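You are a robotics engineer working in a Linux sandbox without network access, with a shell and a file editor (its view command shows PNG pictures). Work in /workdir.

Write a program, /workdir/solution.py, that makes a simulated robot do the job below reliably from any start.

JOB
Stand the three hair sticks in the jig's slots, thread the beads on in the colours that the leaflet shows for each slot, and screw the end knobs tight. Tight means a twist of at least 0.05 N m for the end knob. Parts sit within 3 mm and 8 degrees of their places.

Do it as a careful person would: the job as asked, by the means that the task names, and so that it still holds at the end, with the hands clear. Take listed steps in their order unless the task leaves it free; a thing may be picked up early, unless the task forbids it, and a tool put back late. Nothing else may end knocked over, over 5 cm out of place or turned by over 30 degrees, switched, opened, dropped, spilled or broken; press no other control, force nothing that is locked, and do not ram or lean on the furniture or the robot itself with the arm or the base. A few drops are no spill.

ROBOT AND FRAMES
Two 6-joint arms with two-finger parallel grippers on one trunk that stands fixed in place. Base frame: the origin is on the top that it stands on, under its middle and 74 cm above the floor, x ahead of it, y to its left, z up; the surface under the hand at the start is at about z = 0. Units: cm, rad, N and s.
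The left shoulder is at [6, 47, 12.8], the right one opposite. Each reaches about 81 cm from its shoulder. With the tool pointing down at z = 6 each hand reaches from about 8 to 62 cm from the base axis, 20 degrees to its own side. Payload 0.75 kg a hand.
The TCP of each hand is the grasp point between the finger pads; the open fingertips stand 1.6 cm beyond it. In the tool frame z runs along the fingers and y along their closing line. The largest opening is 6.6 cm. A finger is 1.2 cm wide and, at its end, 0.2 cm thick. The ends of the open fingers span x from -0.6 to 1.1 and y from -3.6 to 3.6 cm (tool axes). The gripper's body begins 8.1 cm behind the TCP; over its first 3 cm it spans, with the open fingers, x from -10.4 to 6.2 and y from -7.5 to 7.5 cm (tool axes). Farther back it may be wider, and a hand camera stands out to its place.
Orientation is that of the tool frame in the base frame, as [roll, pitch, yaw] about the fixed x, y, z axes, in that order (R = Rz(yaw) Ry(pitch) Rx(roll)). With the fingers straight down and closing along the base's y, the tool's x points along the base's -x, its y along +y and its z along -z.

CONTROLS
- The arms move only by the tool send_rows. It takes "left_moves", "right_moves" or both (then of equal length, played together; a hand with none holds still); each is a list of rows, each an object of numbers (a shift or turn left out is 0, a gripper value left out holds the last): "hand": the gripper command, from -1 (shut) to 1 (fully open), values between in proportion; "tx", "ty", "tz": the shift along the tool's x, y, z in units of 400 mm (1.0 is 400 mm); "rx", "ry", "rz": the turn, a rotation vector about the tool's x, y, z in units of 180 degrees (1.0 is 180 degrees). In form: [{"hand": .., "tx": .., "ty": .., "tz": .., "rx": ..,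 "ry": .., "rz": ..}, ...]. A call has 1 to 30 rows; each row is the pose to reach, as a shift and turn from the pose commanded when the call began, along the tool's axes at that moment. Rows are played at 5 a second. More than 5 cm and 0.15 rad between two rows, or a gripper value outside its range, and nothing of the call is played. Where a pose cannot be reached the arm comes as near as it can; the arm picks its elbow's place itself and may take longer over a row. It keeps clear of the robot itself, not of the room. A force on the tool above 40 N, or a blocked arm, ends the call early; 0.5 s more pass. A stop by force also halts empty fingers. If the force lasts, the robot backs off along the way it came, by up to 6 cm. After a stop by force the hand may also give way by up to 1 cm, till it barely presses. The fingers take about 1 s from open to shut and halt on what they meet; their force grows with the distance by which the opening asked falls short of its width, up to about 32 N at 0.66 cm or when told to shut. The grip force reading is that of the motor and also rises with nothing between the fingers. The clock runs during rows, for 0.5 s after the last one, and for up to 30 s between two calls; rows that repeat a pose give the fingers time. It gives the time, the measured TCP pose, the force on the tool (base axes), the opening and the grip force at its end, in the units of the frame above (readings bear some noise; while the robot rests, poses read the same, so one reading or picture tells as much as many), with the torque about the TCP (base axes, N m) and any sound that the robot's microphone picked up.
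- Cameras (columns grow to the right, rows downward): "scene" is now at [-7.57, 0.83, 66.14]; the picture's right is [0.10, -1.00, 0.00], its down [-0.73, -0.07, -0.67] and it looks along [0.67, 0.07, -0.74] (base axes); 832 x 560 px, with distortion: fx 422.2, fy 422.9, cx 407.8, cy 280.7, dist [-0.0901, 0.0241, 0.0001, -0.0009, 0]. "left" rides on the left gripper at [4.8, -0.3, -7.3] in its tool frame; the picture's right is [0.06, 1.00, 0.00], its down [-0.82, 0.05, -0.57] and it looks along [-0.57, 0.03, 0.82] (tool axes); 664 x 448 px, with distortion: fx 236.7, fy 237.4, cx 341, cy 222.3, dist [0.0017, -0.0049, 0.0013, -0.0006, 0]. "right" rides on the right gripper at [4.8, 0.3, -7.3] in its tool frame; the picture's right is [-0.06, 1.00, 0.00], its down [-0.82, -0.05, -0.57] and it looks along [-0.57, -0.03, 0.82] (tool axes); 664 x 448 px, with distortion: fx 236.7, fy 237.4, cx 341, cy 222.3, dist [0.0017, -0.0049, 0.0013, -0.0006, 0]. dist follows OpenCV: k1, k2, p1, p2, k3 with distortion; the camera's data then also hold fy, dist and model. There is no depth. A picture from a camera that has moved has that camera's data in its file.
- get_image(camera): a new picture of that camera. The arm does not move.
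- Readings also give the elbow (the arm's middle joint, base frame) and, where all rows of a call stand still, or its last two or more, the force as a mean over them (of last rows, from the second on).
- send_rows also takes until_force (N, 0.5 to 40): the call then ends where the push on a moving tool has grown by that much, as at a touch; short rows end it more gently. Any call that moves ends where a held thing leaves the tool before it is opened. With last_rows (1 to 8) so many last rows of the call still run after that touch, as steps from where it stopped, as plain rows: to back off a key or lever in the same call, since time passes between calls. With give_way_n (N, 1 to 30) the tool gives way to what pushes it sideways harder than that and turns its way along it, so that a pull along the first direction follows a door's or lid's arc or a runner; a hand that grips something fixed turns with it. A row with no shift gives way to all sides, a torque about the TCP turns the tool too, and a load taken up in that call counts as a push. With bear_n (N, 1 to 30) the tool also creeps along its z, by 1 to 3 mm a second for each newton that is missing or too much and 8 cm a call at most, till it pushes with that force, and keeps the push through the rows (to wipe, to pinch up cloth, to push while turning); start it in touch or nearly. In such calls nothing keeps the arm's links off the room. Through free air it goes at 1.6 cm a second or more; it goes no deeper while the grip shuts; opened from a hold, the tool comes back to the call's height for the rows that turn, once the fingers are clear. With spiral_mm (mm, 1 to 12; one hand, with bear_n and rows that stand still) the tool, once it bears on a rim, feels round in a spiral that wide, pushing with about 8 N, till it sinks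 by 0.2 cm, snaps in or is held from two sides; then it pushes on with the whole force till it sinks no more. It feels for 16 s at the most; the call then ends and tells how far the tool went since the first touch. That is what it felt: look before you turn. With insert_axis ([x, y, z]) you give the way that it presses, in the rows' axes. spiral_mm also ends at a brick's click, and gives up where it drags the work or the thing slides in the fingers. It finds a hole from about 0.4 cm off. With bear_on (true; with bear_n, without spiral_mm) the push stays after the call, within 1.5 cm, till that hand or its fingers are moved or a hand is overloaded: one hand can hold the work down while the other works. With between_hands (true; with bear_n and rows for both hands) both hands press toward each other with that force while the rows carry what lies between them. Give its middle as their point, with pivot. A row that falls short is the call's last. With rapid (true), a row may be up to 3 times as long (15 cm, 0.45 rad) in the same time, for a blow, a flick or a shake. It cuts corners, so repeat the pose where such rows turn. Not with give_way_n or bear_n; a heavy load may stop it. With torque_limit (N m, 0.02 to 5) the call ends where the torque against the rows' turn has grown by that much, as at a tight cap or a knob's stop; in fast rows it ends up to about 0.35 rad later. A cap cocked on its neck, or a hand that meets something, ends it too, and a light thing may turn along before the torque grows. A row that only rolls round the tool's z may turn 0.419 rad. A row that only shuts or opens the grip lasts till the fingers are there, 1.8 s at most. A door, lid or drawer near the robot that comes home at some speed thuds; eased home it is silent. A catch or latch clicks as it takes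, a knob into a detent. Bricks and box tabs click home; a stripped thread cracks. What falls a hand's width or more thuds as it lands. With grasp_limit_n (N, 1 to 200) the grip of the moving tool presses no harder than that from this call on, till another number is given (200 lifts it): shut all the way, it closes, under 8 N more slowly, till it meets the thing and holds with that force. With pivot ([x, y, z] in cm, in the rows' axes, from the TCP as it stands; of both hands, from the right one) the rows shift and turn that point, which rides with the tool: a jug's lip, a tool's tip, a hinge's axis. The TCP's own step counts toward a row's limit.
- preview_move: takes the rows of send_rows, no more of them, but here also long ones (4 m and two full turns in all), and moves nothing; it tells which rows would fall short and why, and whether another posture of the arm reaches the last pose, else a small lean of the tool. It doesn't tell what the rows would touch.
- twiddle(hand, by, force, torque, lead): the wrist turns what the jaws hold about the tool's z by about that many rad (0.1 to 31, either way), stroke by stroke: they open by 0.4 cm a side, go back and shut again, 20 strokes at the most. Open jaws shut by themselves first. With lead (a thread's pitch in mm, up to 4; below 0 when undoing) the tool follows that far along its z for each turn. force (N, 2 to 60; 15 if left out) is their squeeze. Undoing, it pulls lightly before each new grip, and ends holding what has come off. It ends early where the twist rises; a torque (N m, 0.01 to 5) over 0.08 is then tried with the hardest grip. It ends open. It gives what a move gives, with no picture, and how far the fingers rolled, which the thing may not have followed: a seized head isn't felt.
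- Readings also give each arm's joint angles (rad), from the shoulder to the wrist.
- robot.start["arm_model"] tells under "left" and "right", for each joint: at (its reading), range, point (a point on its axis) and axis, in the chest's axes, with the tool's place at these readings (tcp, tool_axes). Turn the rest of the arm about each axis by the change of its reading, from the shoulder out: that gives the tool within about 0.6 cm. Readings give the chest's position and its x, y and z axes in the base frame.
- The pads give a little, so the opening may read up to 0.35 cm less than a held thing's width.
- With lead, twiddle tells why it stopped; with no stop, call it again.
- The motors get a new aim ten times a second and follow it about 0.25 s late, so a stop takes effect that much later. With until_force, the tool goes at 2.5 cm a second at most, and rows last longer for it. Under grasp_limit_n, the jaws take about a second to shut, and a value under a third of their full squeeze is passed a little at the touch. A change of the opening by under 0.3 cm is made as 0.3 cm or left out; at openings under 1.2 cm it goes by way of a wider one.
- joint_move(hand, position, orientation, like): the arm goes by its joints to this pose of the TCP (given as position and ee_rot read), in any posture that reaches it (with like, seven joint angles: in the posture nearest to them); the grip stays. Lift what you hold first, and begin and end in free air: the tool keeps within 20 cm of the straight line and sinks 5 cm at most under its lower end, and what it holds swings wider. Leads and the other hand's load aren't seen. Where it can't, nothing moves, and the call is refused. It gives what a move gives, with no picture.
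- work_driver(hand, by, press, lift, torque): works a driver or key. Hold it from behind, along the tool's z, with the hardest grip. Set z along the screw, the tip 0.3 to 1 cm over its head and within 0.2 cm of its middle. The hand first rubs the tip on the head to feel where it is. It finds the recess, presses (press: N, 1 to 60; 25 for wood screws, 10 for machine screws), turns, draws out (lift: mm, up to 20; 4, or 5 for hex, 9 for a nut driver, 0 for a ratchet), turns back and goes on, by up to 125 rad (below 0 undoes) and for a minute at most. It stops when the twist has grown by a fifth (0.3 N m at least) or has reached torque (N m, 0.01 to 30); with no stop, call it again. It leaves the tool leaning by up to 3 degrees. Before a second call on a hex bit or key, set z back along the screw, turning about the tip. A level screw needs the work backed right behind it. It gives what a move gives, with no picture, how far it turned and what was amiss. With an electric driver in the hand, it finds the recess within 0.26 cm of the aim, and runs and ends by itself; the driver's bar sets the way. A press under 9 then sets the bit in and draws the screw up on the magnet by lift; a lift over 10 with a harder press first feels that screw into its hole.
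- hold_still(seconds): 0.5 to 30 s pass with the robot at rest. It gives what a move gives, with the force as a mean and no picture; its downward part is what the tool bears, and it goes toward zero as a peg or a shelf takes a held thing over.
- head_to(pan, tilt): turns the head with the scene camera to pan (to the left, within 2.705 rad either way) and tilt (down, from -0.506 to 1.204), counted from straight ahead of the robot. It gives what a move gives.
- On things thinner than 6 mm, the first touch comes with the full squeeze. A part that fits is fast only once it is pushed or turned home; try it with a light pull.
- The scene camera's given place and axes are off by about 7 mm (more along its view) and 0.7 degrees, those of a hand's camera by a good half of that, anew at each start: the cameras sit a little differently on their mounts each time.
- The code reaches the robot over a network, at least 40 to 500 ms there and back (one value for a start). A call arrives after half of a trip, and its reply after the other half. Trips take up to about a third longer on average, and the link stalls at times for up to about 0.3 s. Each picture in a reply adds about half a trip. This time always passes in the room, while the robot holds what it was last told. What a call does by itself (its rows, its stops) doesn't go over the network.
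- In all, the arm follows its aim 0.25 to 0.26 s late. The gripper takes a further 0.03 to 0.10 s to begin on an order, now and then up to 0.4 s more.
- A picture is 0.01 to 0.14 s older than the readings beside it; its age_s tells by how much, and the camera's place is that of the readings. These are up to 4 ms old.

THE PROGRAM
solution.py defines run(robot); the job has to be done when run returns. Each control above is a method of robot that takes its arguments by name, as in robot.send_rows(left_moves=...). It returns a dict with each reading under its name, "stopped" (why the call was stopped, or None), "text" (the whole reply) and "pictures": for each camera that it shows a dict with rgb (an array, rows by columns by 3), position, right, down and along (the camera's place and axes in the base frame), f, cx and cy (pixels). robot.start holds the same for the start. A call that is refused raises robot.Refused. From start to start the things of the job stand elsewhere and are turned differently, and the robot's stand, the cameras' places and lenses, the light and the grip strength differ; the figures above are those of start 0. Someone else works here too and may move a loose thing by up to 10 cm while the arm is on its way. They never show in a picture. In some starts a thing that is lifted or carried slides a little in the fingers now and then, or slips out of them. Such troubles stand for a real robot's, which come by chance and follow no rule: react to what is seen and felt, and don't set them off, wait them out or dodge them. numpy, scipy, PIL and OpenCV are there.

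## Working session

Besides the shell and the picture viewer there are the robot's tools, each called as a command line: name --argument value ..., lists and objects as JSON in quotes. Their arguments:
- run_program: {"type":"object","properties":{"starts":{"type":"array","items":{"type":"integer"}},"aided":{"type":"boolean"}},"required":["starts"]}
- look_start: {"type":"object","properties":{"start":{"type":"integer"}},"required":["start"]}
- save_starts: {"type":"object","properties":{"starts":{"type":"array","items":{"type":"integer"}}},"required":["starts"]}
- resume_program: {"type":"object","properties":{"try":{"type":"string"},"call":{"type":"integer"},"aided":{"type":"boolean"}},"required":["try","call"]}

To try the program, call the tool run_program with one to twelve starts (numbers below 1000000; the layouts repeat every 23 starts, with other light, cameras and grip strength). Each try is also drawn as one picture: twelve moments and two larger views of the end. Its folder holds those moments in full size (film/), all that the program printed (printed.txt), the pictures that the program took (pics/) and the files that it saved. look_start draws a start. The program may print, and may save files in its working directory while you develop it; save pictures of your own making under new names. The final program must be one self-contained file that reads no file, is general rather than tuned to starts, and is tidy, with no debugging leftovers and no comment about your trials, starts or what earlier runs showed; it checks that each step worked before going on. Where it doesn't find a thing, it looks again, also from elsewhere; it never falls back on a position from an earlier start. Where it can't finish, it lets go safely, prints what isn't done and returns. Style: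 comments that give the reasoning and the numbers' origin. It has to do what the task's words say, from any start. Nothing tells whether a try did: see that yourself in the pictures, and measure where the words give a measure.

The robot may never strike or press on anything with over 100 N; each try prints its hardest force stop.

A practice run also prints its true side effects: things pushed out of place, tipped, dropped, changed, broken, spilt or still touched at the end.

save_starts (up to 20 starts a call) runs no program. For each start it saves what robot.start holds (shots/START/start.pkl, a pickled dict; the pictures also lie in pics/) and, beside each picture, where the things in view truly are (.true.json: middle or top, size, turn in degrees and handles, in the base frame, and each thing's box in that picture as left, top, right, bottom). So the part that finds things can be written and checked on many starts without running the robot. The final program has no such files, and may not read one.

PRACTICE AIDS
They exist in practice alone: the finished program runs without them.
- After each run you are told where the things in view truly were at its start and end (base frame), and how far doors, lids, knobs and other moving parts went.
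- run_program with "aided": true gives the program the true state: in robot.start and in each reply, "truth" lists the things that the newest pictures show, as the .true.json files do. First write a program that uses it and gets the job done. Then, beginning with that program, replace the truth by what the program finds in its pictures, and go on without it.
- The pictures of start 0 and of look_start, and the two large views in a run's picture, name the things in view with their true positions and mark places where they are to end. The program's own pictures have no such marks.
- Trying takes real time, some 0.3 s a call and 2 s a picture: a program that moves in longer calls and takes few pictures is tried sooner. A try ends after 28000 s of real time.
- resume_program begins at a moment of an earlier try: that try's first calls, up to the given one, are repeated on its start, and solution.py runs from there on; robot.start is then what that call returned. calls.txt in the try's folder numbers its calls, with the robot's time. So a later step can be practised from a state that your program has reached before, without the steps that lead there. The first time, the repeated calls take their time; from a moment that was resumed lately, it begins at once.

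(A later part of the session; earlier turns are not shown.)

```bash
cd /workdir; cat src/s8_sticks.py src/s8b_fallen.py
```

```text
# ---------------------------------------------------------------- standing the sticks

SEAT = 1.2              # the height of a slot's floor


def stick_points(spot, radius=0.3, top=16.4):
    return np.vstack([post_points(*spot[:2], radius, top), post_points(*spot[:2], 0.7, 11.2)[:18]])


def find_collar(view, stick, reach):
    """Shifts a standing stick to the roundest brass spot near its collar. Gives a score to 0.5 too."""
    collar, cell = apply(stick, (0, 0, COLLAR)), 0.05
    box = around(collar, reach + 1.2)
    brass = brassiness(from_above(view, collar[2], box, cell)[0])
    score = blurred(brass, 0.4 / cell) - 0.7 * blurred(brass, 0.8 / cell)
    shifts = np.moveaxis(np.indices(score.shape), 0, -1) * cell + box[::2] - collar[:2]
    best = np.unravel_index((score * np.exp(-0.25 * (norm(shifts) / reach) ** 2)).argmax(), score.shape)
    return moved(stick, np.r_[shifts[best], 0]), score[best]


def find_point(views, mount, held):
    """Swings the held stick about its collar till the blade's outline lies on the edges.

    The blade is a mirror and fades into any one background, but it stays put in all the views."""
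    def evidence(pixels, normals):
        return np.mean([contrast(view, pixels, 0.8 * normals) for view in views], 0)

    view, frame = views[0], inverse(mount) @ held
    points, pixels, normals = solid_edges([BLADE], spacing=1.0, held=True)(view, frame)
    points, pixels, normals = select(points[:, 2] < 5, points, pixels, normals)
    lever, end = 1 - points[:, 2:] / COLLAR, points[:, 2] < 1.3
    along, across = (view.project(points + lever * way, frame) - pixels for way in 0.1 * held[:2, :3])
    shifts = np.array(list(itertools.product(np.arange(-0.7, 0.7, 0.02), np.arange(-0.2, 0.21, 0.02))))
    trials = pixels + 10 * (shifts[:, :1, None] * along + shifts[:, 1:, None] * across)
    # The long sides fit at any shift along the blade; the point is where they end.
    found, beyond = evidence(trials, normals), evidence(trials[:, end] + 4 * unit(along[0]), normals[end])
    score = found[:, ~end].mean(1) + (found[:, end] - beyond).mean(1)
    collar, point = apply(held, (0, 0, COLLAR)), held[:3, 3] + np.r_[shifts[score.argmax()], 0]
    note("point", shifts[score.argmax()], score.max())
    return pose(swing(held[:3, 2], collar - point) @ held[:3, :3], point)


def blade_width(view, stick):
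    """The direction across the blade that the head's picture shows, and the blade's width that way.

    The blade is the one narrow stripe near its expected place that hides the mat's blue."""
    across, gap = unit(np.cross(UP, (inverse(stick) @ view.camera[:, 3])[:3])), 0.025
    along, offsets, stripes = np.linspace(1.5, 7, 25)[:, None], np.arange(-3.2, 3.2, gap), []
    for slope in np.arange(-0.15, 0.15, 0.006):
        points = along[..., None] * UP + (offsets + slope * (along - 4.5))[..., None] * across
        blue = sample(view.image, view.project(apply(stick, points))) @ [-1, 0, 1]
        mat = 0.9 * np.percentile(blue, 80)
        hidden = np.float32(np.clip((mat - blue) / (mat + 10), 0, 1))
        stripes.append(cv2.morphologyEx(hidden, cv2.MORPH_TOPHAT, np.ones((1, int(1.25 / gap)))))
    score = ndimage.gaussian_filter1d(np.mean(stripes, 1) ** 3, 0.3 / gap, axis=1) * (np.abs(offsets) < 1.8)
    best, middle = np.unravel_index(score.argmax(), score.shape)
    return across, gap * np.median(stripes[best][:, np.abs(offsets - offsets[middle]) < 0.65].sum(1))


class Sticks:
    """Takes the sticks from their rack, by the collar, and stands them in the slots."""

    def __init__(self, bench):
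        self.bench, self.arm, self.room = bench, bench.left, bench.room
        self.rack, self.mouths = None, []
        self.held = None                    # the pose in the tool frame of the stick being carried

    def find(self, view):
        score, self.rack = find_rack(view, (12, 58, -5, 56))
        note("rack", score, self.rack[:2, 3], heading(self.rack[:, 0]))
        if score < 0.3:
            return False
        self.room.things.update({"rack foot": box_points(self.rack, (8.2, 3.2, 1.0)),
                                 "rack": box_points(self.rack, (7.4, 1.6, 5.6))})
        self.mouths = list(apply(self.rack, [(x, 0, 5.6) for x in (RACK_PITCH, 0, -RACK_PITCH)]))      # by slot
        for slot, mouth in enumerate(self.mouths):
            self.room.things["racked", slot] = stick_points(mouth)
        return True

    def sight(self, stick, reach):
        """The pose of a standing stick whose collar is within reach of where it is expected."""
        view = self.bench.look(self.arm)
        stick, brass = find_collar(view, stick, reach)
        fit = Fit(solid_edges(BRASS_WORK, COLLAR_RIM), [(view, view.camera)], stick, [0.1, 0.1, 0.08, 0.04, 0.04, 0],
                  (12, 5, 3, 1.5), brass_inside, stick @ pose(position=(0, 0, COLLAR)))
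        note("stick", fit.support, fit.count, brass, apply(fit.frame, (0, 0, COLLAR)), fit.frame[:3, 2])
        if fit.support < 0.2 or brass < 0.15:
            raise Trouble("no stick is where it should be")
        return fit.frame

    def hold(self, held):
        self.held = moved(held, [0, -apply(held, (0, 0, COLLAR))[1], 0])        # the fingers centre the collar
        self.bench.load = apply(self.held, np.arange(0.3, 15)[:, None] * UP)

    def release(self):
        self.arm.grip(2.6)
        self.held, self.bench.load = None, ()

    def pick(self, slot):
        """Takes a slot's stick from its hole in the rack. Returns False if it is not there."""
        bench, arm = self.bench, self.arm
        row = heading(self.rack[:, 0])
        yaw = row - np.copysign(0.35, row)     # the fingers close across the row, the camera looks a little past it
        stick = flat(*self.mouths[slot][:2], 0, RACK_FLOOR)
        self.room.things["racked", slot] = stick_points(self.mouths[slot])

        def above(height):
            level = pointing_down((0, 0, 0), yaw)[:3, :3]
            tool = pose(swing(UP, stick[:3, 2]) @ level, apply(stick, (0, 0, COLLAR)))
            return tool @ pose(position=(-0.2, 0, -0.75 - height))

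        bench.travel(arm, above(9), 2.8)
        try:
            stick = self.sight(stick, 1.5)
            arm.go(above(8), speed=1)
            arm.go(above(3), speed=1.5)
            stick = self.sight(stick, 0.6)
        except Trouble:
            return False
        self.mouths[slot][:2] = apply(stick, (0, 0, 4.8))[:2]
        arm.go(above(1), speed=0.7)
        arm.reach(above(0), 0.2, 0.5)
        held = inverse(arm.tool()) @ stick
        arm.grip(0, grasp_limit_n=200)
        note("grip", arm.width, arm.squeeze)
        if not arm.holds(1.2):
            arm.grip(2.8)
            raise Trouble("the fingers missed the stick's collar")
        self.hold(held)
        del self.room.things["racked", slot]
        arm.go(moved(arm.tool(), 6.5 * UP), speed=1.5, free=False)
        return True

    def find_turn(self):
        """Rolls the stick before the head's camera; the blade's changing width tells how it is turned."""
        bench, arm = self.bench, self.arm
        eye = bench.face_jig()
        middle = eye + 30 * unit(apply(bench.jig, (-10, -6, 0)) - eye)          # with the bare mat behind it
        bench.travel(arm, back(pointing_down(middle, heading(middle - arm.shoulder), 0.9), 6))
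        seen = []
        for roll in arm.command[5] + np.radians(np.arange(-82.5, 83, 15)):
            arm.roll(roll, 0.3)
            seen.append(blade_width(bench.look(), arm.tool() @ self.held))
        across, widths = (np.array(x) for x in zip(*seen))
        yaws = np.radians(range(180))
        misfit = [np.std(np.ptp(across @ turn(yaw * UP) @ SECTION.T, axis=1) - widths) for yaw in yaws]
        note("turn", int(np.argmin(misfit)), min(misfit), widths)
        if min(misfit) > 0.1:               # the widths themselves scatter by 0.17 over half a turn
            raise Trouble("the blade was not made out")
        self.held = self.held @ flat(0, 0, yaws[np.argmin(misfit)])

    def fit_held(self, views):
        """Fits the brass work in the hand. The stick may have slid along the fingers since last seen."""
        fits = []
        for slide in (0, -0.7, 0.6, -1.4):
            start = moved(self.held, slide * UP)
            fits.append(Fit(solid_edges(BRASS_WORK, COLLAR_RIM, 3, True), [(view, self.arm.mount) for view in views],
                            start, [0.2, 0.1, 0.25, 0.06, 0.04, 0], (28, 10, 4, 2, 1.5), brass_inside,
                            start @ pose(position=(0, 0, COLLAR))))
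            if fits[-1].support > 0.65:
                break
        fit = max(fits, key=lambda fit: fit.support)
        note("held", [fit.support for fit in fits], apply(fit.frame, (0, 0, COLLAR)), fit.frame[:3, 3])
        if fit.support < 0.45:
            raise Trouble("the stick was not made out in the hand")
        return fit.frame

    def measure(self):
        """The dark blade's point shows only against a light ground, so it is carried across the jig."""
        bench, arm, views = self.bench, self.arm, []
        for x in np.linspace(-9, 4, 6):
            bench.travel(arm, pointing_down(apply(bench.jig, (x, 7, 19.5))))
            views.append(bench.look(arm))
        self.held = find_point(views, arm.mount, self.fit_held(views))

    def insert(self, slot):
        """Lowers the blade into a slot, which takes it from 0.15 cm off. Returns whether it is in.

        The soft arm lags its command when the point lands beside the slot."""
        bench, arm = self.bench, self.arm
        mouth = bench.jig @ flat(0, SLOTS[slot], 0, BLOCK[2])
        if (mouth @ inverse(self.held))[:3, 1] @ bench.jig[:3, 1] < 0:
            self.held = self.held @ flat(0, 0, np.pi)

        def at(height, aside=0.0):
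            return mouth @ pose(position=(aside, 0, height)) @ inverse(self.held)

        bench.travel(arm, at(2.5))
        arm.go(at(1.5), speed=0.5)
        mouth = inverse(bench.drift(bench.look(arm))) @ mouth
        for aside in (0, 0.12, -0.12, 0.25, -0.25):
            arm.go(at(0.9, aside), speed=0.5)
            arm.reach(at(0.3, aside), (0.05, 0.05, 0.15), 0.4)
            for height in (-0.35, -0.7):
                arm.go(at(height, aside), speed=0.5, free=False)
            note("  peck", aside, arm.miss(at(-0.7, aside)))
            if arm.miss(at(-0.7, aside))[2] > -0.5:
                for height in (-1.2, -2, -3, -3.7, -4.3):
                    arm.go(at(height, aside), speed=0.5, free=False)
                    if arm.miss(at(height, aside))[2] < -1.5:
                        break
                point = (inverse(mouth) @ arm.tool() @ self.fit_held([bench.look(arm)]))[:3, 3]
                note("  depth", arm.miss(at(height, aside)), point)
                if point[2] < -2 and norm(point[:2]) < 0.8:
                    return True
                break
        arm.go(moved(arm.tool(), (at(2.5)[2, 3] - arm.tool()[2, 3]) * UP), speed=1, free=False)
        return False

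    def is_standing(self, slot):
        bench, stick = self.bench, self.bench.jig @ flat(0, SLOTS[slot], 0, SEAT)
        self.room.things["stood", slot] = stick_points(stick[:3, 3])
        bench.travel(self.arm, pointing_down(apply(stick, (0, 0, STICK_LENGTH + 3.5)), heading(stick[:, 0])), 2.6)
        view = bench.look(self.arm)
        tip, score = find_tip(view, stick, PLAY)
        brass = find_collar(view, leant(stick, tip), 0.3)[1]
        note("standing", score, brass)
        if score < 0.2 or brass < 0.4:
            del self.room.things["stood", slot]
        return ("stood", slot) in self.room.things

    def stand(self, slot):
        """With the stick in the hand."""
        self.find_turn()
        self.measure()
        if not self.insert(slot):
            raise Trouble("the blade did not go into the slot")
        self.release()
        self.arm.go(moved(self.arm.tool(), 8.5 * UP), speed=2)


# ---------------------------------------------------------------- a stick that has fallen

def find_lying(view, tall_things, area):
    """Looks for a thin dark blade that runs into a brass collar and pin, as if it lay on the table.

    Gives a score to 1, the collar's place and the direction from there to the blade's point."""
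    top, seen = open_table(view, tall_things, 0.5, area)
    dark = cv2.morphologyEx(blurred(np.log(top.sum(2) + 60), 0.7), cv2.MORPH_BLACKHAT, np.ones((9, 9)))
    blade, brass = blurred(np.clip(dark / 0.4, 0, 1) * seen, 1), np.float32(brassiness(top) * seen)
    collar = np.sqrt(blurred(brass, 1.5)) * cv2.erode(seen, np.ones((9, 9)))
    pin, best = blurred(cv2.dilate(brass, np.ones((3, 3))), 1), (0, None, None)
    for yaw in np.radians(range(0, 360, 2)):
        way = turn(yaw * UP)[:, 0]
        score = (collar * np.mean([shifted(blade, k * way / CELL) for k in (1.3, 3, 4.5, 6, 7.5)], 0)
                 * (0.5 + 0.25 * sum(shifted(pin, -k * way / CELL) for k in (2, 4))))
        if score.max() > best[0]:
            i, j = np.unravel_index(score.argmax(), score.shape)
            best = score.max(), np.array([area[0] + i * CELL, area[2] + j * CELL, 0.5]), way
    return best


def triangulate(eyes, collars, ways):
    """The collar is where the two rays to it meet; the stick lies in both planes through it and an eye."""
    rays = unit(collars - eyes)
    across = np.eye(3) - rays[:, :, None] * rays[:, None]
    collar = np.linalg.solve(across.sum(0), np.einsum("nij,nj->i", across, eyes))
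    way = unit(np.cross(*np.cross(rays, ways)))
    way *= np.sign(way @ ways[0])
    if collar[2] < 1.2:                     # within the rays' error of the table: it lies flat
        collar, way = collars.mean(0) + 0.08 * UP, ways.mean(0)
    return pose(swing(UP, -way), collar) @ pose(position=(0, 0, -COLLAR))


class Rescue:
    """Takes up a stick that has fallen and stands it in the rack again, whose round holes take it any way round."""

    def __init__(self, sticks):
        self.sticks, self.bench, self.arm, self.room = sticks, sticks.bench, sticks.arm, sticks.room

    def locate(self):
        """Searches for the stick, then looks at it from either side, as it may lie across something."""
        bench, arm = self.bench, self.arm
        self.room.things.pop("fallen", None)
        for view in filter(None, bench.searches()):
            score, collar, way = find_lying(view, self.room.fixtures(), WORK_AREA)
            note("lying", score, collar, way)
            sightings = []
            for side in (-5, 5) if score > 0.25 else ():
                outward = heading(collar - arm.shoulder)
                view = bench.look_at(arm, collar + 2 * way + side * np.cross(UP, way), 24,
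                                     outward + wrap(heading(way) + np.pi / 2 - outward, np.pi))
                score, *found = find_lying(view, self.room.fixtures(), around(collar, 12)) if view else (0,)
                note("  near", score, *found)
                if score > 0.3 and found[1] @ way > 0.7:
                    sightings.append((view.camera[:3, 3], *found))
            if len(sightings) == 2:
                stick = triangulate(*map(np.array, zip(*sightings)))
                self.room.things["fallen"] = apply(stick, np.arange(0, STICK_LENGTH, 0.7)[:, None] * UP)
                return stick
        raise Trouble("the fallen stick was not found")

    @staticmethod
    def grasp(stick, flip, tilt):
        return fingertip_grasp(apply(stick, (0, 0, COLLAR)), 0.58, heading(stick[:, 2]) + flip, tilt)

    def gap(self, tools, without=()):
        path = [self.arm.solve(tool) for tool in tools]
        return -1 if any(q is None for q in path) else self.room.clearance(self.arm, path, 2.6, (), without)

    def turn_over(self, mouth, held):
        """The hole's frame, turned to where the slanting hand has the most room, and that room."""
        def room_at(frame):
            high, low = (moved(frame, height * UP) @ inverse(held) for height in (4, -3))
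            return self.gap([high, low, back(low, 5)])

        frame = max((flat(*mouth[:2], yaw, mouth[2]) for yaw in np.radians(range(0, 360, 15))), key=room_at)
        return frame, room_at(frame)

    def take(self, stick, mouth):
        """Grips the collar with the fingers slanting as far towards the point as the table allows."""
        bench, arm, sticks = self.bench, self.arm, self.sticks
        ways = sorted(itertools.product((0, np.pi), TILTS), key=lambda way: self.grasp(stick, *way)[:3, 2] @ stick[:3, 2])
        for way in ways:
            tool = self.grasp(stick, *way)
            if (self.gap([back(tool, distance) for distance in (0, 3, 6)], ["fallen"]) > 0.25
                    and self.turn_over(mouth, inverse(tool) @ stick)[1] > 1):
                break
        else:
            raise Trouble("the fallen stick is out of reach")
        bench.travel(arm, back(tool, 6), 2.6)
        arm.go(back(tool, 3), speed=1.2)
        stick = sticks.sight(stick, 0.8)
        tool = self.grasp(stick, *way)
        arm.reach(back(tool, 1.1), 0.2)
        arm.reach(tool, (0.2, 0.2, 0.13), 0.4)
        held = inverse(arm.tool()) @ stick
        arm.grip(0, grasp_limit_n=200)
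        note("fallen grip", way, arm.width, arm.squeeze)
        if not arm.holds(1.2):
            arm.grip(2.6)
            raise Trouble("the fingers missed the fallen stick's collar")
        del self.room.things["fallen"]
        sticks.hold(held)
        arm.follow(self.room.lift(arm, arm.q, 20), speed=2, free=False)

    def put_back(self, mouth):
        """Turns the hand till the stick hangs upright, and pecks round the hole till the point goes in.

        The hole takes the point from 0.4 cm off; in this posture the hand may be off by twice that."""
        bench, arm, sticks = self.bench, self.arm, self.sticks
        bench.travel(arm, moved(self.turn_over(mouth, sticks.held)[0], 4 * UP) @ inverse(sticks.held))
        planned = arm.tool() @ sticks.held
        sticks.hold(sticks.fit_held([bench.look(arm)]))
        hole = flat(*mouth[:2], heading(planned[:, 0]), mouth[2])
        for aside in np.vstack([np.zeros(3), ring(0.5, 0, 6), ring(0.95, 0, 12)]):
            def at(height):
                return moved(hole, aside + height * UP) @ inverse(sticks.held)

            arm.go(moved(arm.tool(), (at(1.2)[2, 3] - arm.tool()[2, 3]) * UP), speed=1, free=False)
            arm.reach(at(0.8), 0.15)
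            for height in (-0.6, -1.4, -2.2, -3):
                arm.go(at(height), speed=0.5, free=False)
                lag = (arm.tool() @ sticks.held)[:3, 3] - (at(height) @ sticks.held)[:3, 3]
                note("  hole", aside[:2], height, lag)
                if norm(lag) > 0.5 - 0.15 * height:
                    break
            else:
                sticks.release()
                arm.go(back(arm.tool(), 5), speed=1.5)
                return
        raise Trouble("the fallen stick did not go into the rack")
```

```bash
cd /workdir; cat src/s9_parts.py
```

```text
# ---------------------------------------------------------------- beads and knobs on the table

LOOKALIKE = {"yellow": "knob", "knob": "yellow"}


def colour_match(view, frame, kind):
    """How much a part's near side has its kind's colour, 0 to 1; frame is its pose in the camera."""
    eye = inverse(frame)[:3, 3]
    points = np.vstack([ring(0.7, z, 12, heading(eye))[[-1, 0, 1]] for z in (-0.25, 0.25)] + [ring(0.5, 0.55, 6)])
    return float(likeness(np.median(tones(sample(view.image, view.project(points, frame))), 0), kind))


def stances(kind, spot, lying):
    """Poses, 30 degrees apart, in which a part can rest at a spot."""
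    _, width, sides = SHAPES[kind]
    if lying:
        on_side = pose(np.array([[0, 0, 1], [1, 0, 0], [0, 1, 0]]))
        return [flat(*spot, yaw, width / 2) @ on_side for yaw in np.radians(range(0, 360 if kind == "knob" else 180, 30))]
    return [flat(*spot, yaw, BEAD / 2) for yaw in np.radians(range(0, 360 // (sides or 12), 30))]


def fit_part(view, part, slack, reach):
    """Fits a part that rests on the table within slack of its pose."""
    spin = 0.2 if part.sides or not part.upright else 0
    return Fit(part.edges(), [(view, view.camera)], part.frame, [slack, slack, 0.1, 0, 0, spin], (reach, 4, 2, 1.5),
               pivot=pose(position=part.place))


class Stock:
    """Keeps track of the loose parts, and looks for those that are missing."""

    def __init__(self, bench):
        self.bench, self.room, self.parts = bench, bench.room, []

    def enter(self, part):
        self.room.things[part] = post_points(*part.place[:2], 0.85, 1.5)
        if part not in self.parts:
            self.parts.append(part)

    def remove(self, part):
        self.parts.remove(part)
        del self.room.things[part]

    def update(self, views, area=WORK_AREA):
        """Enters what the views show; returns the known parts that they show."""
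        seen = []
        for found in find_parts(views, self.room.fixtures(), area):
            part = min(self.parts, key=lambda known: norm(known.place - found.place), default=found)
            if norm(part.place - found.place) > 1.3 or part in seen:
                part = found
            elif found.score > part.score:
                part.kind, part.frame, part.score, part.sure = found.kind, found.frame, found.score, False
            self.enter(part)
            seen.append(part)
        return seen

    def choose(self, kind, searches):
        """The likeliest part of a kind. The longer the search, the less likely it has to be."""
        def rank(part):
            doubt = 0.45 - 0.04 * part.score if part.kind == LOOKALIKE.get(kind) and not part.sure else 0
            return (part.score if part.kind == kind else min(doubt, 0.7 * part.score)) * 0.5 ** part.failures

        for enough in np.linspace(0.4, 0.1, 13):
            best = max(self.parts, key=rank, default=None)
            if best and rank(best) > enough:
                return best
            view = next(searches, None)
            if view:
                note("search", kind, [(part.kind, part.score, part.place[:2]) for part in self.update([view]) if part.kind == kind])
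                self.update([view])
        return None

    def identify(self, view, part):
        """Settles from close by what a part is and how it rests. Returns whether it is one at all."""
        best = 0, None, None
        for lying in (False, True):
            for kind in {part.kind, LOOKALIKE.get(part.kind, part.kind)} if best[0] < 0.9 else ():
                fit = max((fit_part(view, Part(kind, frame), 0.3, 14) for frame in stances(kind, part.place[:2], lying)),
                          key=lambda fit: fit.support)
                colour = colour_match(view, inverse(view.camera) @ fit.frame, kind)
                note("  is it", kind, lying, fit.support, fit.count, colour, fit.frame[:3, 3] - part.place, fit.frame[:3, 2])
                if colour > 0.08 and fit.support - 0.03 * lying > best[0]:
                    best = fit.support - 0.03 * lying, kind, fit.frame
        if best[0] < 0.55:
            return False
        part.kind, part.frame, part.score, part.sure = best[1], best[2], 1.0, True
        self.enter(part)
        return True


class Picker:
    """Picks parts off the table, and moves those that the left hand cannot take upright."""

    def __init__(self, bench, stock):
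        self.bench, self.room, self.stock = bench, bench.room, stock
        self.held = None                    # the part in a hand

    @staticmethod
    def grasp(part, yaw, tilt):
        tool = fingertip_grasp(part.place, part.place[2], yaw, tilt)
        # A knob has to sit on the wrist's axis to be turned, and high, to leave the fingers off the beads.
        return tool @ pose(position=(0.25, 0, -0.15)) if part.kind == "knob" and tilt == 0 else tool

    def plan(self, arm, part):
        """The yaw and tilt that take a part with the most room and most nearly along its hole, or None."""
        count = (part.sides or 24) if part.upright else 2
        first = heading(part.frame[:, 0 if part.upright else 2])
        liked = heading(part.place - arm.shoulder) + 0.7 * (part.failures // 2) * (-1) ** part.failures
        ways = []
        for yaw, tilt in itertools.product(wrap(first + np.arange(count) * 2 * np.pi / count), TILTS):
            along = -self.grasp(part, yaw, tilt)[:3, 2] @ part.frame[:3, 2]
            askew = np.arccos(np.clip(along if part.kind == "knob" else abs(along), -1, 1))
            ways.append((2 * (tilt != 0 and part.upright) + 2 * askew + 0.1 * abs(wrap(yaw - liked)), yaw, tilt))
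        best = np.inf, None
        for cost, yaw, tilt in sorted(ways):
            path = [arm.solve(back(self.grasp(part, yaw, tilt), distance)) for distance in (0, 3, 6) if cost < best[0]]
            if path and all(q is not None for q in path):
                gap = self.room.clearance(arm, path, part.width + 1.2, without=[part])
                if gap > 0.25 and cost + max(1 - gap, 0) < best[0]:
                    best = cost + max(1 - gap, 0), (yaw, tilt)
        return best[1]

    def approach(self, arm, part, way):
        """Looks at a part from 6 cm off. Returns whether it is there."""
        self.bench.travel(arm, back(self.grasp(part, *way), 6), part.width + 1.2)
        view = self.bench.look(arm)
        part.score = 0.0
        self.stock.update([view], around(part.place, 7))
        if self.stock.identify(view, part):
            return True
        note("not there", part.kind, part.place, part.score)
        if part.score == 0:                 # it stays listed, so a false find is not tried again and again
            self.room.things[part] = np.empty((0, 3))
        return False

    def pick(self, arm, part, yaw, tilt):
        bench, opening = self.bench, part.width + 1.2
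        bench.travel(arm, back(self.grasp(part, yaw, tilt), 5), opening)
        arm.go(back(self.grasp(part, yaw, tilt), 2.5), speed=1.2)
        fit = fit_part(bench.look(arm), part, 0.15, 8)
        note("close", part.kind, fit.support, fit.count, fit.frame[:3, 3] - part.place)
        if fit.support < 0.5:
            raise Trouble(f"the {part.kind} part is no longer in place")
        yaw += turn_vector(fit.frame @ inverse(part.frame))[2]
        part.frame = fit.frame
        tool = self.grasp(part, yaw, tilt)
        arm.reach(back(tool, 1.1), 0.2)
        arm.reach(tool, (0.1, 0.2, 0.13), 0.4)
        held = inverse(arm.tool()) @ part.frame
        arm.grip(0, grasp_limit_n=15)
        note("grip", arm.miss(tool), arm.width, arm.squeeze)
        if not arm.holds(part.width):
            arm.grip(opening)
            raise Trouble(f"the fingers missed the {part.kind} part")
        if part.kind != "knob" and held[2, 2] > 0:      # a bead is the same either way up
            held = held @ pose(turn([0, np.pi, 0]))
        self.stock.remove(part)
        self.held = Part(part.kind, pose(held[:3, :3], held[:3, 3] * [1, 0, 1]))
        bench.load = [self.held.place]
        arm.go(back(arm.tool(), 3), speed=1.5, free=False)

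    def release(self, arm, opening):
        arm.grip(opening)
        self.held, self.bench.load = None, ()

    def sight_held(self, arm, views):
        """Fits the part between the fingers. If it has slid between the views, the last one counts."""
        part = self.held
        for use, slack in ((views, 1), (views[-1:], 1), (views[-1:], 2.5)):
            fit = Fit(part.edges(True), [(view, arm.mount) for view in use], part.frame,
                      slack * np.array([0.15, 0.04, 0.1, 0.02, 0.06, 0.04]), (10 * slack, 4, 2, 1.5),
                      pivot=pose(position=part.place))
            note("held", fit.support, fit.count, fit.frame[:3, 3], fit.frame[:3, 3] - part.place, fit.frame[:3, 2])
            if fit.support > 0.5:
                part.frame = fit.frame
                return True
        return False

    def setting_down(self, arm, spot, yaw):
        """The tool pose that sets the held part on a spot of the table, on its foot if possible.

        Let go within 30 degrees of upright it rocks on to its foot; it would tip over at 42."""
        axis = self.held.frame[:3, 2]
        tilt = np.arctan2(-axis[0], -axis[2])
        if abs(tilt) > max(TILTS) + 0.55:
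            tilt -= np.copysign(np.pi / 2, tilt)
        tool = pointing_down((0, 0, 0), yaw, np.clip(tilt, min(TILTS), max(TILTS)))
        fingertips = np.vstack([finger_corners(arm.width, side)[:2] for side in (-1, 1)])
        lowest = min(apply(tool @ self.held.frame, self.held.outline)[:, 2].min(), apply(tool, fingertips)[:, 2].min())
        return moved(tool, np.r_[spot - apply(tool, self.held.place)[:2], 0.05 - lowest])

    def put_down(self, arm):
        bench, part = self.bench, self.held
        for _ in range(4):
            spot, yaw = bench.free_spot(arm, lambda spot, yaw: self.setting_down(arm, spot, yaw), 3.5)
            bench.travel(arm, back(self.setting_down(arm, spot, yaw), 5))
            view = bench.look(arm)
            self.sight_held(arm, [view])
            outline = view.project(part.outline * 1.15, inverse(arm.mount) @ part.frame)
            cv2.fillConvexPoly(view.free, cv2.convexHull(np.int32(outline)), 0)
            if all(norm(other.place[:2] - spot) > 3 for other in self.stock.update([view], around(spot, 5))):
                break
        tool = self.setting_down(arm, spot, yaw)
        arm.go(back(tool, 1.2), speed=1.2)
        arm.reach(tool, (0.3, 0.3, 0.15), 0.4)
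        note("put", arm.miss(tool), spot)
        self.release(arm, arm.width + 1.3)
        part.frame, part.sure = flat(*spot, yaw, BEAD / 2), True
        self.stock.enter(part)
        arm.go(back(tool, 5), speed=1.5)

    def way_for(self, part):
        """The arm, and its yaw and tilt, for a part. The right arm serves only where the left does not reach."""
        bench = self.bench
        for arm in bench.arms:
            way = self.plan(arm, part)
            if way and arm not in bench.calibrated:
                self.stock.update(bench.calibrate(arm))
                way = self.plan(arm, part)
            if way:
                return arm, way
        return None, None

    def fetch(self, kind):
        """Ends with a part of the kind upright in the left hand."""
        bench, searches = self.bench, self.bench.searches()
        for _ in range(14):
            part = self.stock.choose(kind, searches)
            if part is None:
                continue
            # How it is turned is seen only from close by; till then any way to it will do for a look.
            for part.frame in stances(part.kind, part.place[:2], False):
                first_arm, way = self.way_for(part)
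                if way:
                    break
            note("fetch", kind, part.kind, part.score, part.place[:2], first_arm and first_arm.side, way)
            part.failures += 1
            if not way or not self.approach(first_arm, part, way):
                continue
            arm, way = self.way_for(part)
            if part.kind != kind:
                part.failures = 0
            elif way and (arm is first_arm or self.approach(arm, part, way)):
                self.pick(arm, part, *way)
                if arm is bench.left and way[1] == 0 and part.upright:
                    return
                self.put_down(arm)
        raise Trouble(f"no {kind} part could be taken")
```

```bash
cd /workdir; cat src/s9b_pins.py src/s9z_run.py
```

```text
# ---------------------------------------------------------------- beads and knobs on the sticks

BEAD_FLOOR = 10.2       # along a stick, where the lowest bead rests on the collar
STROKE = 2.8            # the last joint turns by 3.05 either way; turning down tightens
KNOB_GRIP = SEAT + BEAD_FLOOR + LAYERS * BEAD + 0.42 + FINGERTIP       # the fingertips stay clear of the beads
PLAY = 0.8              # a pin's lean in its slot (0.4) and the arm's error together


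def level_shifts(reach, step):
    return np.array(list(itertools.product(*[np.arange(-reach, reach, step)] * 2, [0])))


def leant(stick, point):
    """The stick leant about its foot to pass through a point."""
    return pose(swing(stick[:3, 2], point - stick[:3, 3]) @ stick[:3, :3], stick[:3, 3])


def find_topmost(view, part):
    """Shifts the topmost part on a pin on to its outline and its colour. None if it is not there."""
    shifts = level_shifts(PLAY, 0.03)
    moves = (view.project(part.place + shifts) - view.project(part.place))[:, None]
    # A bead's sides mirror the jig and the pin hides the far part of its top.
    facing = heading(inverse(part.frame) @ view.camera[:, 3])
    face = np.vstack([ring(0.52, 0.6, 12, facing)[np.arange(-4, 5)], ring(0.7, 0.4, 12, facing)[np.arange(-3, 4)]])
    colour = likeness(tones(sample(view.image, view.project(apply(part.frame, face)) + moves)), part.kind).mean(1)
    edges, best, frame = solid_edges([part.outline], spacing=1.5), 0.33, None
    for yaw in np.radians(range(0, 360 // (part.sides or 24), 15)):
        _, pixels, normals = edges(view, inverse(view.camera) @ part.frame @ flat(0, 0, yaw))
        score = contrast(view, pixels + moves, normals).mean(1) * (0.3 + colour) if len(pixels) > 12 else colour * 0
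        if score.max() > best:          # without its colour no outline scores above 0.3
            best, frame = score.max(), moved(part.frame, shifts[score.argmax()]) @ flat(0, 0, yaw)
    note("topmost", part.kind, best, None if frame is None else frame[:3, 3] - part.place)
    if frame is None:
        return None
    return Fit(edges, [(view, view.camera)], frame, [0.05, 0.05, 0.05, 0.02, 0.02, 0.1], (2, 1.5)).frame[:3, 3]


def find_tip(view, stick, reach):
    """Where a standing stick's pin ends, and a score to 0.6: its brass is yellower than what is round it."""
    frame, tip = inverse(view.camera) @ stick, apply(stick, (0, 0, STICK_LENGTH))
    _, pixels, normals = solid_edges([BRASS_WORK[0]], spacing=0.5, held=True)(view, frame)
    onward = normals @ unit(view.project(tip) - view.project(tip - UP))
    end, sides, shifts = onward > 0.5, np.abs(onward) < 0.3, level_shifts(reach, 0.02)
    trials = pixels + (view.project(tip + shifts) - view.project(tip))[:, None]
    yellow = np.float32(np.clip(view.image @ [0.5, 0.5, -1], -40, 80) / 120)
    score = (sample(yellow, trials - 1.3 * normals) - sample(yellow, trials + 1.3 * normals)) @ (
        end / end.sum() + sides / sides.sum()) / 2
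    return tip + shifts[score.argmax()], score.max()


class Pins:
    """Threads beads on the standing sticks and screws the knobs on, all with the left hand."""

    def __init__(self, bench, picker, pattern):
        self.bench, self.arm, self.picker = bench, bench.left, picker
        self.kinds = [beads + ["knob"] for beads in pattern]
        self.turned = [0.0, 0.0, 0.0]       # how far each knob was turned on its thread

    def seated(self, slot):
        return self.bench.jig @ flat(0, SLOTS[slot], 0, SEAT)

    def part_on(self, slot, layer):
        """A part in its place. A knob starts 0.4 above the beads and comes down on them in about 38 rad."""
        gap = 0.4 * max(0, 1 - self.turned[slot] / 38) if layer == LAYERS else 0
        return Part(self.kinds[slot][layer], moved(self.seated(slot), (BEAD_FLOOR + BEAD * (layer + 0.5) + gap) * UP))

    def look_down(self, slot):
        bench, arm, stick = self.bench, self.arm, self.seated(slot)
        bench.travel(arm, pointing_down(apply(stick, (0, 0, STICK_LENGTH + 4.5)), heading(stick[:, 0])), 3.0)
        return bench.look(arm)

    def is_on(self, slot, layer):
        return find_topmost(self.look_down(slot), self.part_on(slot, layer)) is not None

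    def over_pin(self, stick, height):
        """The tool pose that holds the part's foot on the pin's line, height above its tip."""
        part = self.picker.held
        level = pointing_down((0, 0, 0), heading(self.bench.jig[:, 0]))[:3, :3]
        rotation = swing(level @ part.frame[:3, 2], stick[:3, 2]) @ level
        return pose(rotation, apply(stick, (0, 0, STICK_LENGTH + height)) - rotation @ apply(part.frame, (0, 0, -0.6)))

    def aim(self, slot, layer):
        """Brings the part just over the pin, which leans a little in its slot. Returns the stick's pose.

        Part and pin are seen in one picture, so the camera's and the arm's errors mostly cancel.
        A blue bead fades into the mat, so the part is first seen against the jig."""
        bench, arm, stick = self.bench, self.arm, self.seated(slot)
        bench.travel(arm, moved(self.over_pin(stick, 4), bench.jig[:3, :3] @ (-8.5, np.copysign(2.9, -SLOTS[slot]), 0)))
        views = [bench.look(arm)]
        bench.travel(arm, self.over_pin(stick, 4.5))
        arm.reach(self.over_pin(stick, 4), 0.2)
        views.append(bench.look(arm))
        if not self.picker.sight_held(arm, views):
            raise Trouble("the part was not made out in the hand")
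        # From the third bead on the tip is seen against the bead below, and a yellow one hides it.
        # That bead sits within 0.15 of the pin's line, though.
        below = find_topmost(views[-1], self.part_on(slot, layer - 1)) if layer > 1 else None
        if below is None:
            tip, score = find_tip(views[-1], stick, PLAY)
            if score < 0.15 or layer > 2:
                raise Trouble(f"the pin in slot {slot + 1} was not made out")
        else:
            tip, score = find_tip(views[-1], leant(stick, below), 0.15)
            if score < 0.2:
                tip = apply(leant(stick, below), (0, 0, STICK_LENGTH))
        note("pin", score, apply(inverse(stick), tip))
        stick = leant(stick, tip)
        arm.go(self.over_pin(stick, 1.5), speed=0.6)
        arm.reach(self.over_pin(stick, 0.45), (0.06, 0.06, 0.2), 0.4)
        return stick

    def thread(self, slot, layer):
        """Slides the held bead down to just over its seat and lets go.

        If the bead is held up on the way, the soft arm lags its command."""
        bench, arm = self.bench, self.arm
        stick = self.aim(slot, layer)
        for height in [-0.55, -0.9] + [-1.4 - BEAD * k for k in range(LAYERS - layer)]:
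            arm.go(self.over_pin(stick, height), speed=0.4, free=False)
            note("  down", height, arm.miss(self.over_pin(stick, height)))
            if arm.miss(self.over_pin(stick, height))[2] < (-0.35 if height > -2 else -0.6):
                raise Trouble("the bead did not slide down the pin")
        clear = self.over_pin(stick, 2.9)
        self.picker.release(arm, 2.8)
        arm.go(clear, speed=1.5)
        bench.room.things["stood", slot] = stick_points(stick[:3, 3], 0.8, 16.7)

    def check_caught(self, slot):
        """Lifts the knob by a bead's height and back. If it is on the thread, the beads stay put in the picture.

        Only a clear no counts, for drawing away a knob that has caught would pull the stick out."""
        bench, arm = self.bench, self.arm
        before, rest = bench.look(arm), arm.tool()
        arm.go(moved(rest, BEAD * UP), speed=0.4, free=False)
        after = bench.look(arm)
        stick = leant(self.seated(slot), apply(rest, self.picker.held.place))
        facing = heading(inverse(stick) @ before.camera[:, 3])
        wall = apply(stick, np.vstack([ring(0.75, z, 16, facing)[[-1, 0, 1]] for z in np.arange(9.5, 14.6, 0.1)]))
        colours = sample(before.image, before.project(wall))
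        risen, stayed = (norm(sample(after.image, view.project(wall)) - colours).mean() for view in (before, after))
        note("follow", risen, stayed)
        if stayed < risen / 2:
            raise Trouble("the knob did not catch the thread")
        arm.go(rest, speed=0.4, free=False)

    def start_knob(self, slot):
        """Presses the knob on the thread and turns it for one stroke."""
        arm = self.arm
        stick = self.aim(slot, LAYERS)
        arm.grip(0, grasp_limit_n=200)
        arm.go(self.over_pin(stick, -0.45), speed=0.25, free=False)
        start = arm.q[5]
        note("pressed", arm.miss(self.over_pin(stick, -0.45)), arm.reply["left_force"])
        arm.roll(-STROKE, 0.25, torque_limit=0.05)
        arm.relax()
        self.check_caught(slot)
        self.turned[slot] = start - arm.q[5]
        self.picker.release(arm, 3.2)

    def take_knob(self, slot, raised):
        """Shuts the fingers on a knob that is on its pin, with the wrist turned back for a stroke."""
        bench, arm, knob = self.bench, self.arm, self.part_on(slot, LAYERS)
        level = KNOB_GRIP + raised
        if norm(arm.tool()[:3, 3] - knob.place) > 2:
            bench.travel(arm, pointing_down(knob.place + 4.5 * UP), 3.2)
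            arm.go(pointing_down(np.r_[knob.place[:2], level]), speed=0.8)
        arm.grip(3.2)
        arm.roll(STROKE, 0.4)
        place = find_topmost(bench.look(arm), knob)
        if place is None:
            raise Trouble("the knob was not made out on its pin")
        tool = pointing_down(np.r_[place[:2], level], heading(arm.tool()[:, 1]) - np.pi / 2)
        arm.reach(tool @ pose(position=(-0.05, 0, 0)), (0.08, 0.15, 0.12), 0.3)
        arm.grip(0, grasp_limit_n=200)
        note("regrip", arm.miss(tool), arm.width, arm.squeeze)
        arm.relax()

    def tighten(self, slot):
        """Strokes till the twist rises, then slow turns well past the 0.05 N m asked.

        The fingers slip at about 0.13 N m, so they stop at 0.09."""
        arm, raised = self.arm, 0.0
        self.bench.room.things["stood", slot] = stick_points(self.seated(slot)[:3, 3], 0.8, 18.1)
        try:
            for _ in range(16):
                self.take_knob(slot, raised)
                if not arm.holds(1.27):     # wider than a squeezed knob: the fingers are on the top bead
                    raised += 0.15 * (arm.width > 1)
                    continue
                start = arm.q[5]
                free = arm.roll(1 - STROKE, 0.22, torque_limit=0.04) and arm.roll(-STROKE, 0.1, torque_limit=0.04)
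                self.turned[slot] += start - arm.q[5]
                note("stroke", free, self.turned[slot], arm.width, arm.reply["left_ft_torque"][2])
                if not free and arm.q[5] > 1 - STROKE and self.snug():
                    return
        finally:
            arm.grip(3.2)
        raise Trouble("the knob did not come tight")

    def snug(self):
        """Tight means that the twist twice ends a slow turn, and at the same angle."""
        arm, ends = self.arm, []
        for _ in range(2):
            arm.roll(min(arm.command[5] + 0.25, 2.95), 0.1)
            if arm.roll(max(arm.command[5] - 1.2, -2.95), 0.05, torque_limit=0.09):
                note("snug: no stop", arm.q[5], arm.reply["left_ft_torque"][2])
                return False
            ends.append(arm.q[5])
            note("snug", arm.q[5], arm.width, arm.reply["left_ft_torque"][2])
        arm.roll(min(arm.command[5] + 0.22, 2.95), 0.1)       # back to the middle of the blade's play in its slot
        return abs(ends[0] - ends[1]) < 0.3 and arm.holds(1.27)

    def straighten(self, slot):
        """Leaning in its slot a stick would put its knob up to 0.5 off its place; 0.3 is allowed."""
        bench, arm, knob = self.bench, self.arm, self.part_on(slot, LAYERS)
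        for _ in range(4):
            view = self.look_down(slot)
            place = find_topmost(view, knob)
            if place is None:
                raise Trouble("the knob is not on its pin")
            lean = (apply(bench.drift(view), place) - knob.place) * [1, 1, 0]
            note("lean", slot, lean, place - knob.place)
            if norm(lean) < 0.17:
                return
            tool = pointing_down(np.r_[place[:2], KNOB_GRIP], heading(bench.jig[:, 0]))
            arm.go(back(tool, 1), speed=1)
            arm.reach(tool, 0.1, 0.4)
            arm.grip(0, grasp_limit_n=8)
            upright = moved(arm.tool(), -lean)
            upright[:3, 3] += arm.miss(tool)[1] * -tool[:3, 1]      # the fingers centre the knob between them
            arm.reach(upright, (0.04, 0.04, 0.2), 0.3)
            note("upright", arm.miss(upright), arm.width)
            arm.grip(3.0)
        print(f"The stick in slot {slot + 1} sinks back to the side of its slot.")


# ---------------------------------------------------------------- the job

class Job:
    def __init__(self, robot):
        self.robot, self.bench = robot, Bench(robot)
        self.sticks, self.stock = Sticks(self.bench), Stock(self.bench)
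        self.rescue, self.picker, self.pins = Rescue(self.sticks), Picker(self.bench, self.stock), None
        # The leaflet's order: all sticks, then the beads layer by layer, then the knobs.
        self.to_do = ([("find the kit and read the leaflet", self.survey, ())]
                      + [(f"stand a stick in slot {slot + 1}", self.stand, (slot,)) for slot in (2, 1, 0)]
                      + [(f"thread bead {layer + 1} in slot {slot + 1}", self.thread, (slot, layer))
                         for layer in range(LAYERS) for slot in range(3)]
                      + [(f"screw the knob tight in slot {slot + 1}", self.screw, (slot,)) for slot in range(3)]
                      + [(f"set the stick in slot {slot + 1} upright", self.straighten, (slot,)) for slot in range(3)])

    def survey(self, attempt):
        bench = self.bench
        scene = bench.prepare()
        if not self.sticks.find(scene):
            raise Trouble("the rack was not found")
        self.stock.update([scene] + bench.calibrate(bench.left))
        note("stock", [(part.kind, part.score, part.place[:2].round()) for part in self.stock.parts])
        self.pins = Pins(bench, self.picker, read_leaflet(bench))

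    def stand(self, attempt, slot):
        """A stick that has left the fingers is in its slot, or back in its hole, or has fallen."""
        sticks = self.sticks
        if sticks.held is None and attempt and sticks.is_standing(slot):
            return
        if sticks.held is None and not sticks.pick(slot):
            del self.bench.room.things["racked", slot]
            self.rescue.take(self.rescue.locate(), sticks.mouths[slot])
        elif attempt and sticks.held[2, 2] < -0.9:
            sticks.measure()
        if sticks.held[2, 2] > -0.9:        # it is across the fingers
            self.rescue.put_back(sticks.mouths[slot])
            if not sticks.pick(slot):
                raise Trouble("the stick did not stay in the rack")
        sticks.stand(slot)
        if not sticks.is_standing(slot):
            raise Trouble("the stick does not stand in its slot")

    def supply(self, attempt, kind):
        """A part that has failed twice is set down and taken afresh."""
        for arm in self.bench.arms:
            if self.picker.held and arm.holds() and (attempt % 2 == 0 or arm is self.bench.right
                                                     or self.picker.held.frame[2, 2] > -0.93):
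                self.picker.put_down(arm)
        if not self.picker.held:
            self.picker.fetch(kind)

    def thread(self, attempt, slot, layer):
        if attempt and not self.picker.held and self.pins.is_on(slot, layer):
            return
        self.supply(attempt, self.pins.kinds[slot][layer])
        self.pins.thread(slot, layer)
        if not self.pins.is_on(slot, layer):
            raise Trouble("the bead is not on the stick")

    def screw(self, attempt, slot):
        if not (attempt and not self.picker.held and self.pins.is_on(slot, LAYERS)):
            self.supply(attempt, "knob")
            self.pins.start_knob(slot)
        self.pins.tighten(slot)
        self.draw_back()

    def straighten(self, attempt, slot):
        self.pins.straighten(slot)

    def draw_back(self):
        """Straight up is clear everywhere, also with a bead on its pin or a stick in its slot."""
        bench = self.bench
        if not any(arm.holds() for arm in bench.arms):
            self.picker.held = self.sticks.held = None
            bench.load = ()
        for arm in bench.arms:
            height = arm.tool()[2, 3]
            if height < 21.5:
                arm.follow(bench.room.lift(arm, arm.q, 22 if height > 9 else height + 5), speed=1.5, free=False)

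    def work(self):
        while self.to_do:
            what, step, arguments = self.to_do[0]
            note("==", what, self.bench.left.reply["time_s"], checkpoint(self))
            for attempt in range(7):
                try:
                    step(attempt, *arguments)
                    break
                except (Trouble, self.robot.Refused) as trouble:
                    print(f"While trying to {what}: {trouble}.")
                    note("TROUBLE", trouble)
                    self.draw_back()
            else:
                return
            self.to_do.pop(0)

    def finish(self):
        for arm in self.bench.arms:
            if self.picker.held and arm.holds():
                self.picker.put_down(arm)
        for arm in self.bench.arms:
            self.bench.park(arm)


def run(robot):
    job = Job(robot)
    for stage in (job.work, job.finish):
        try:
            stage()
        except (Trouble, robot.Refused) as trouble:
            print(f"Gave up: {trouble}.")
    print("Not done: " + "; ".join(what for what, _, _ in job.to_do) if job.to_do else "The job is done.")
```

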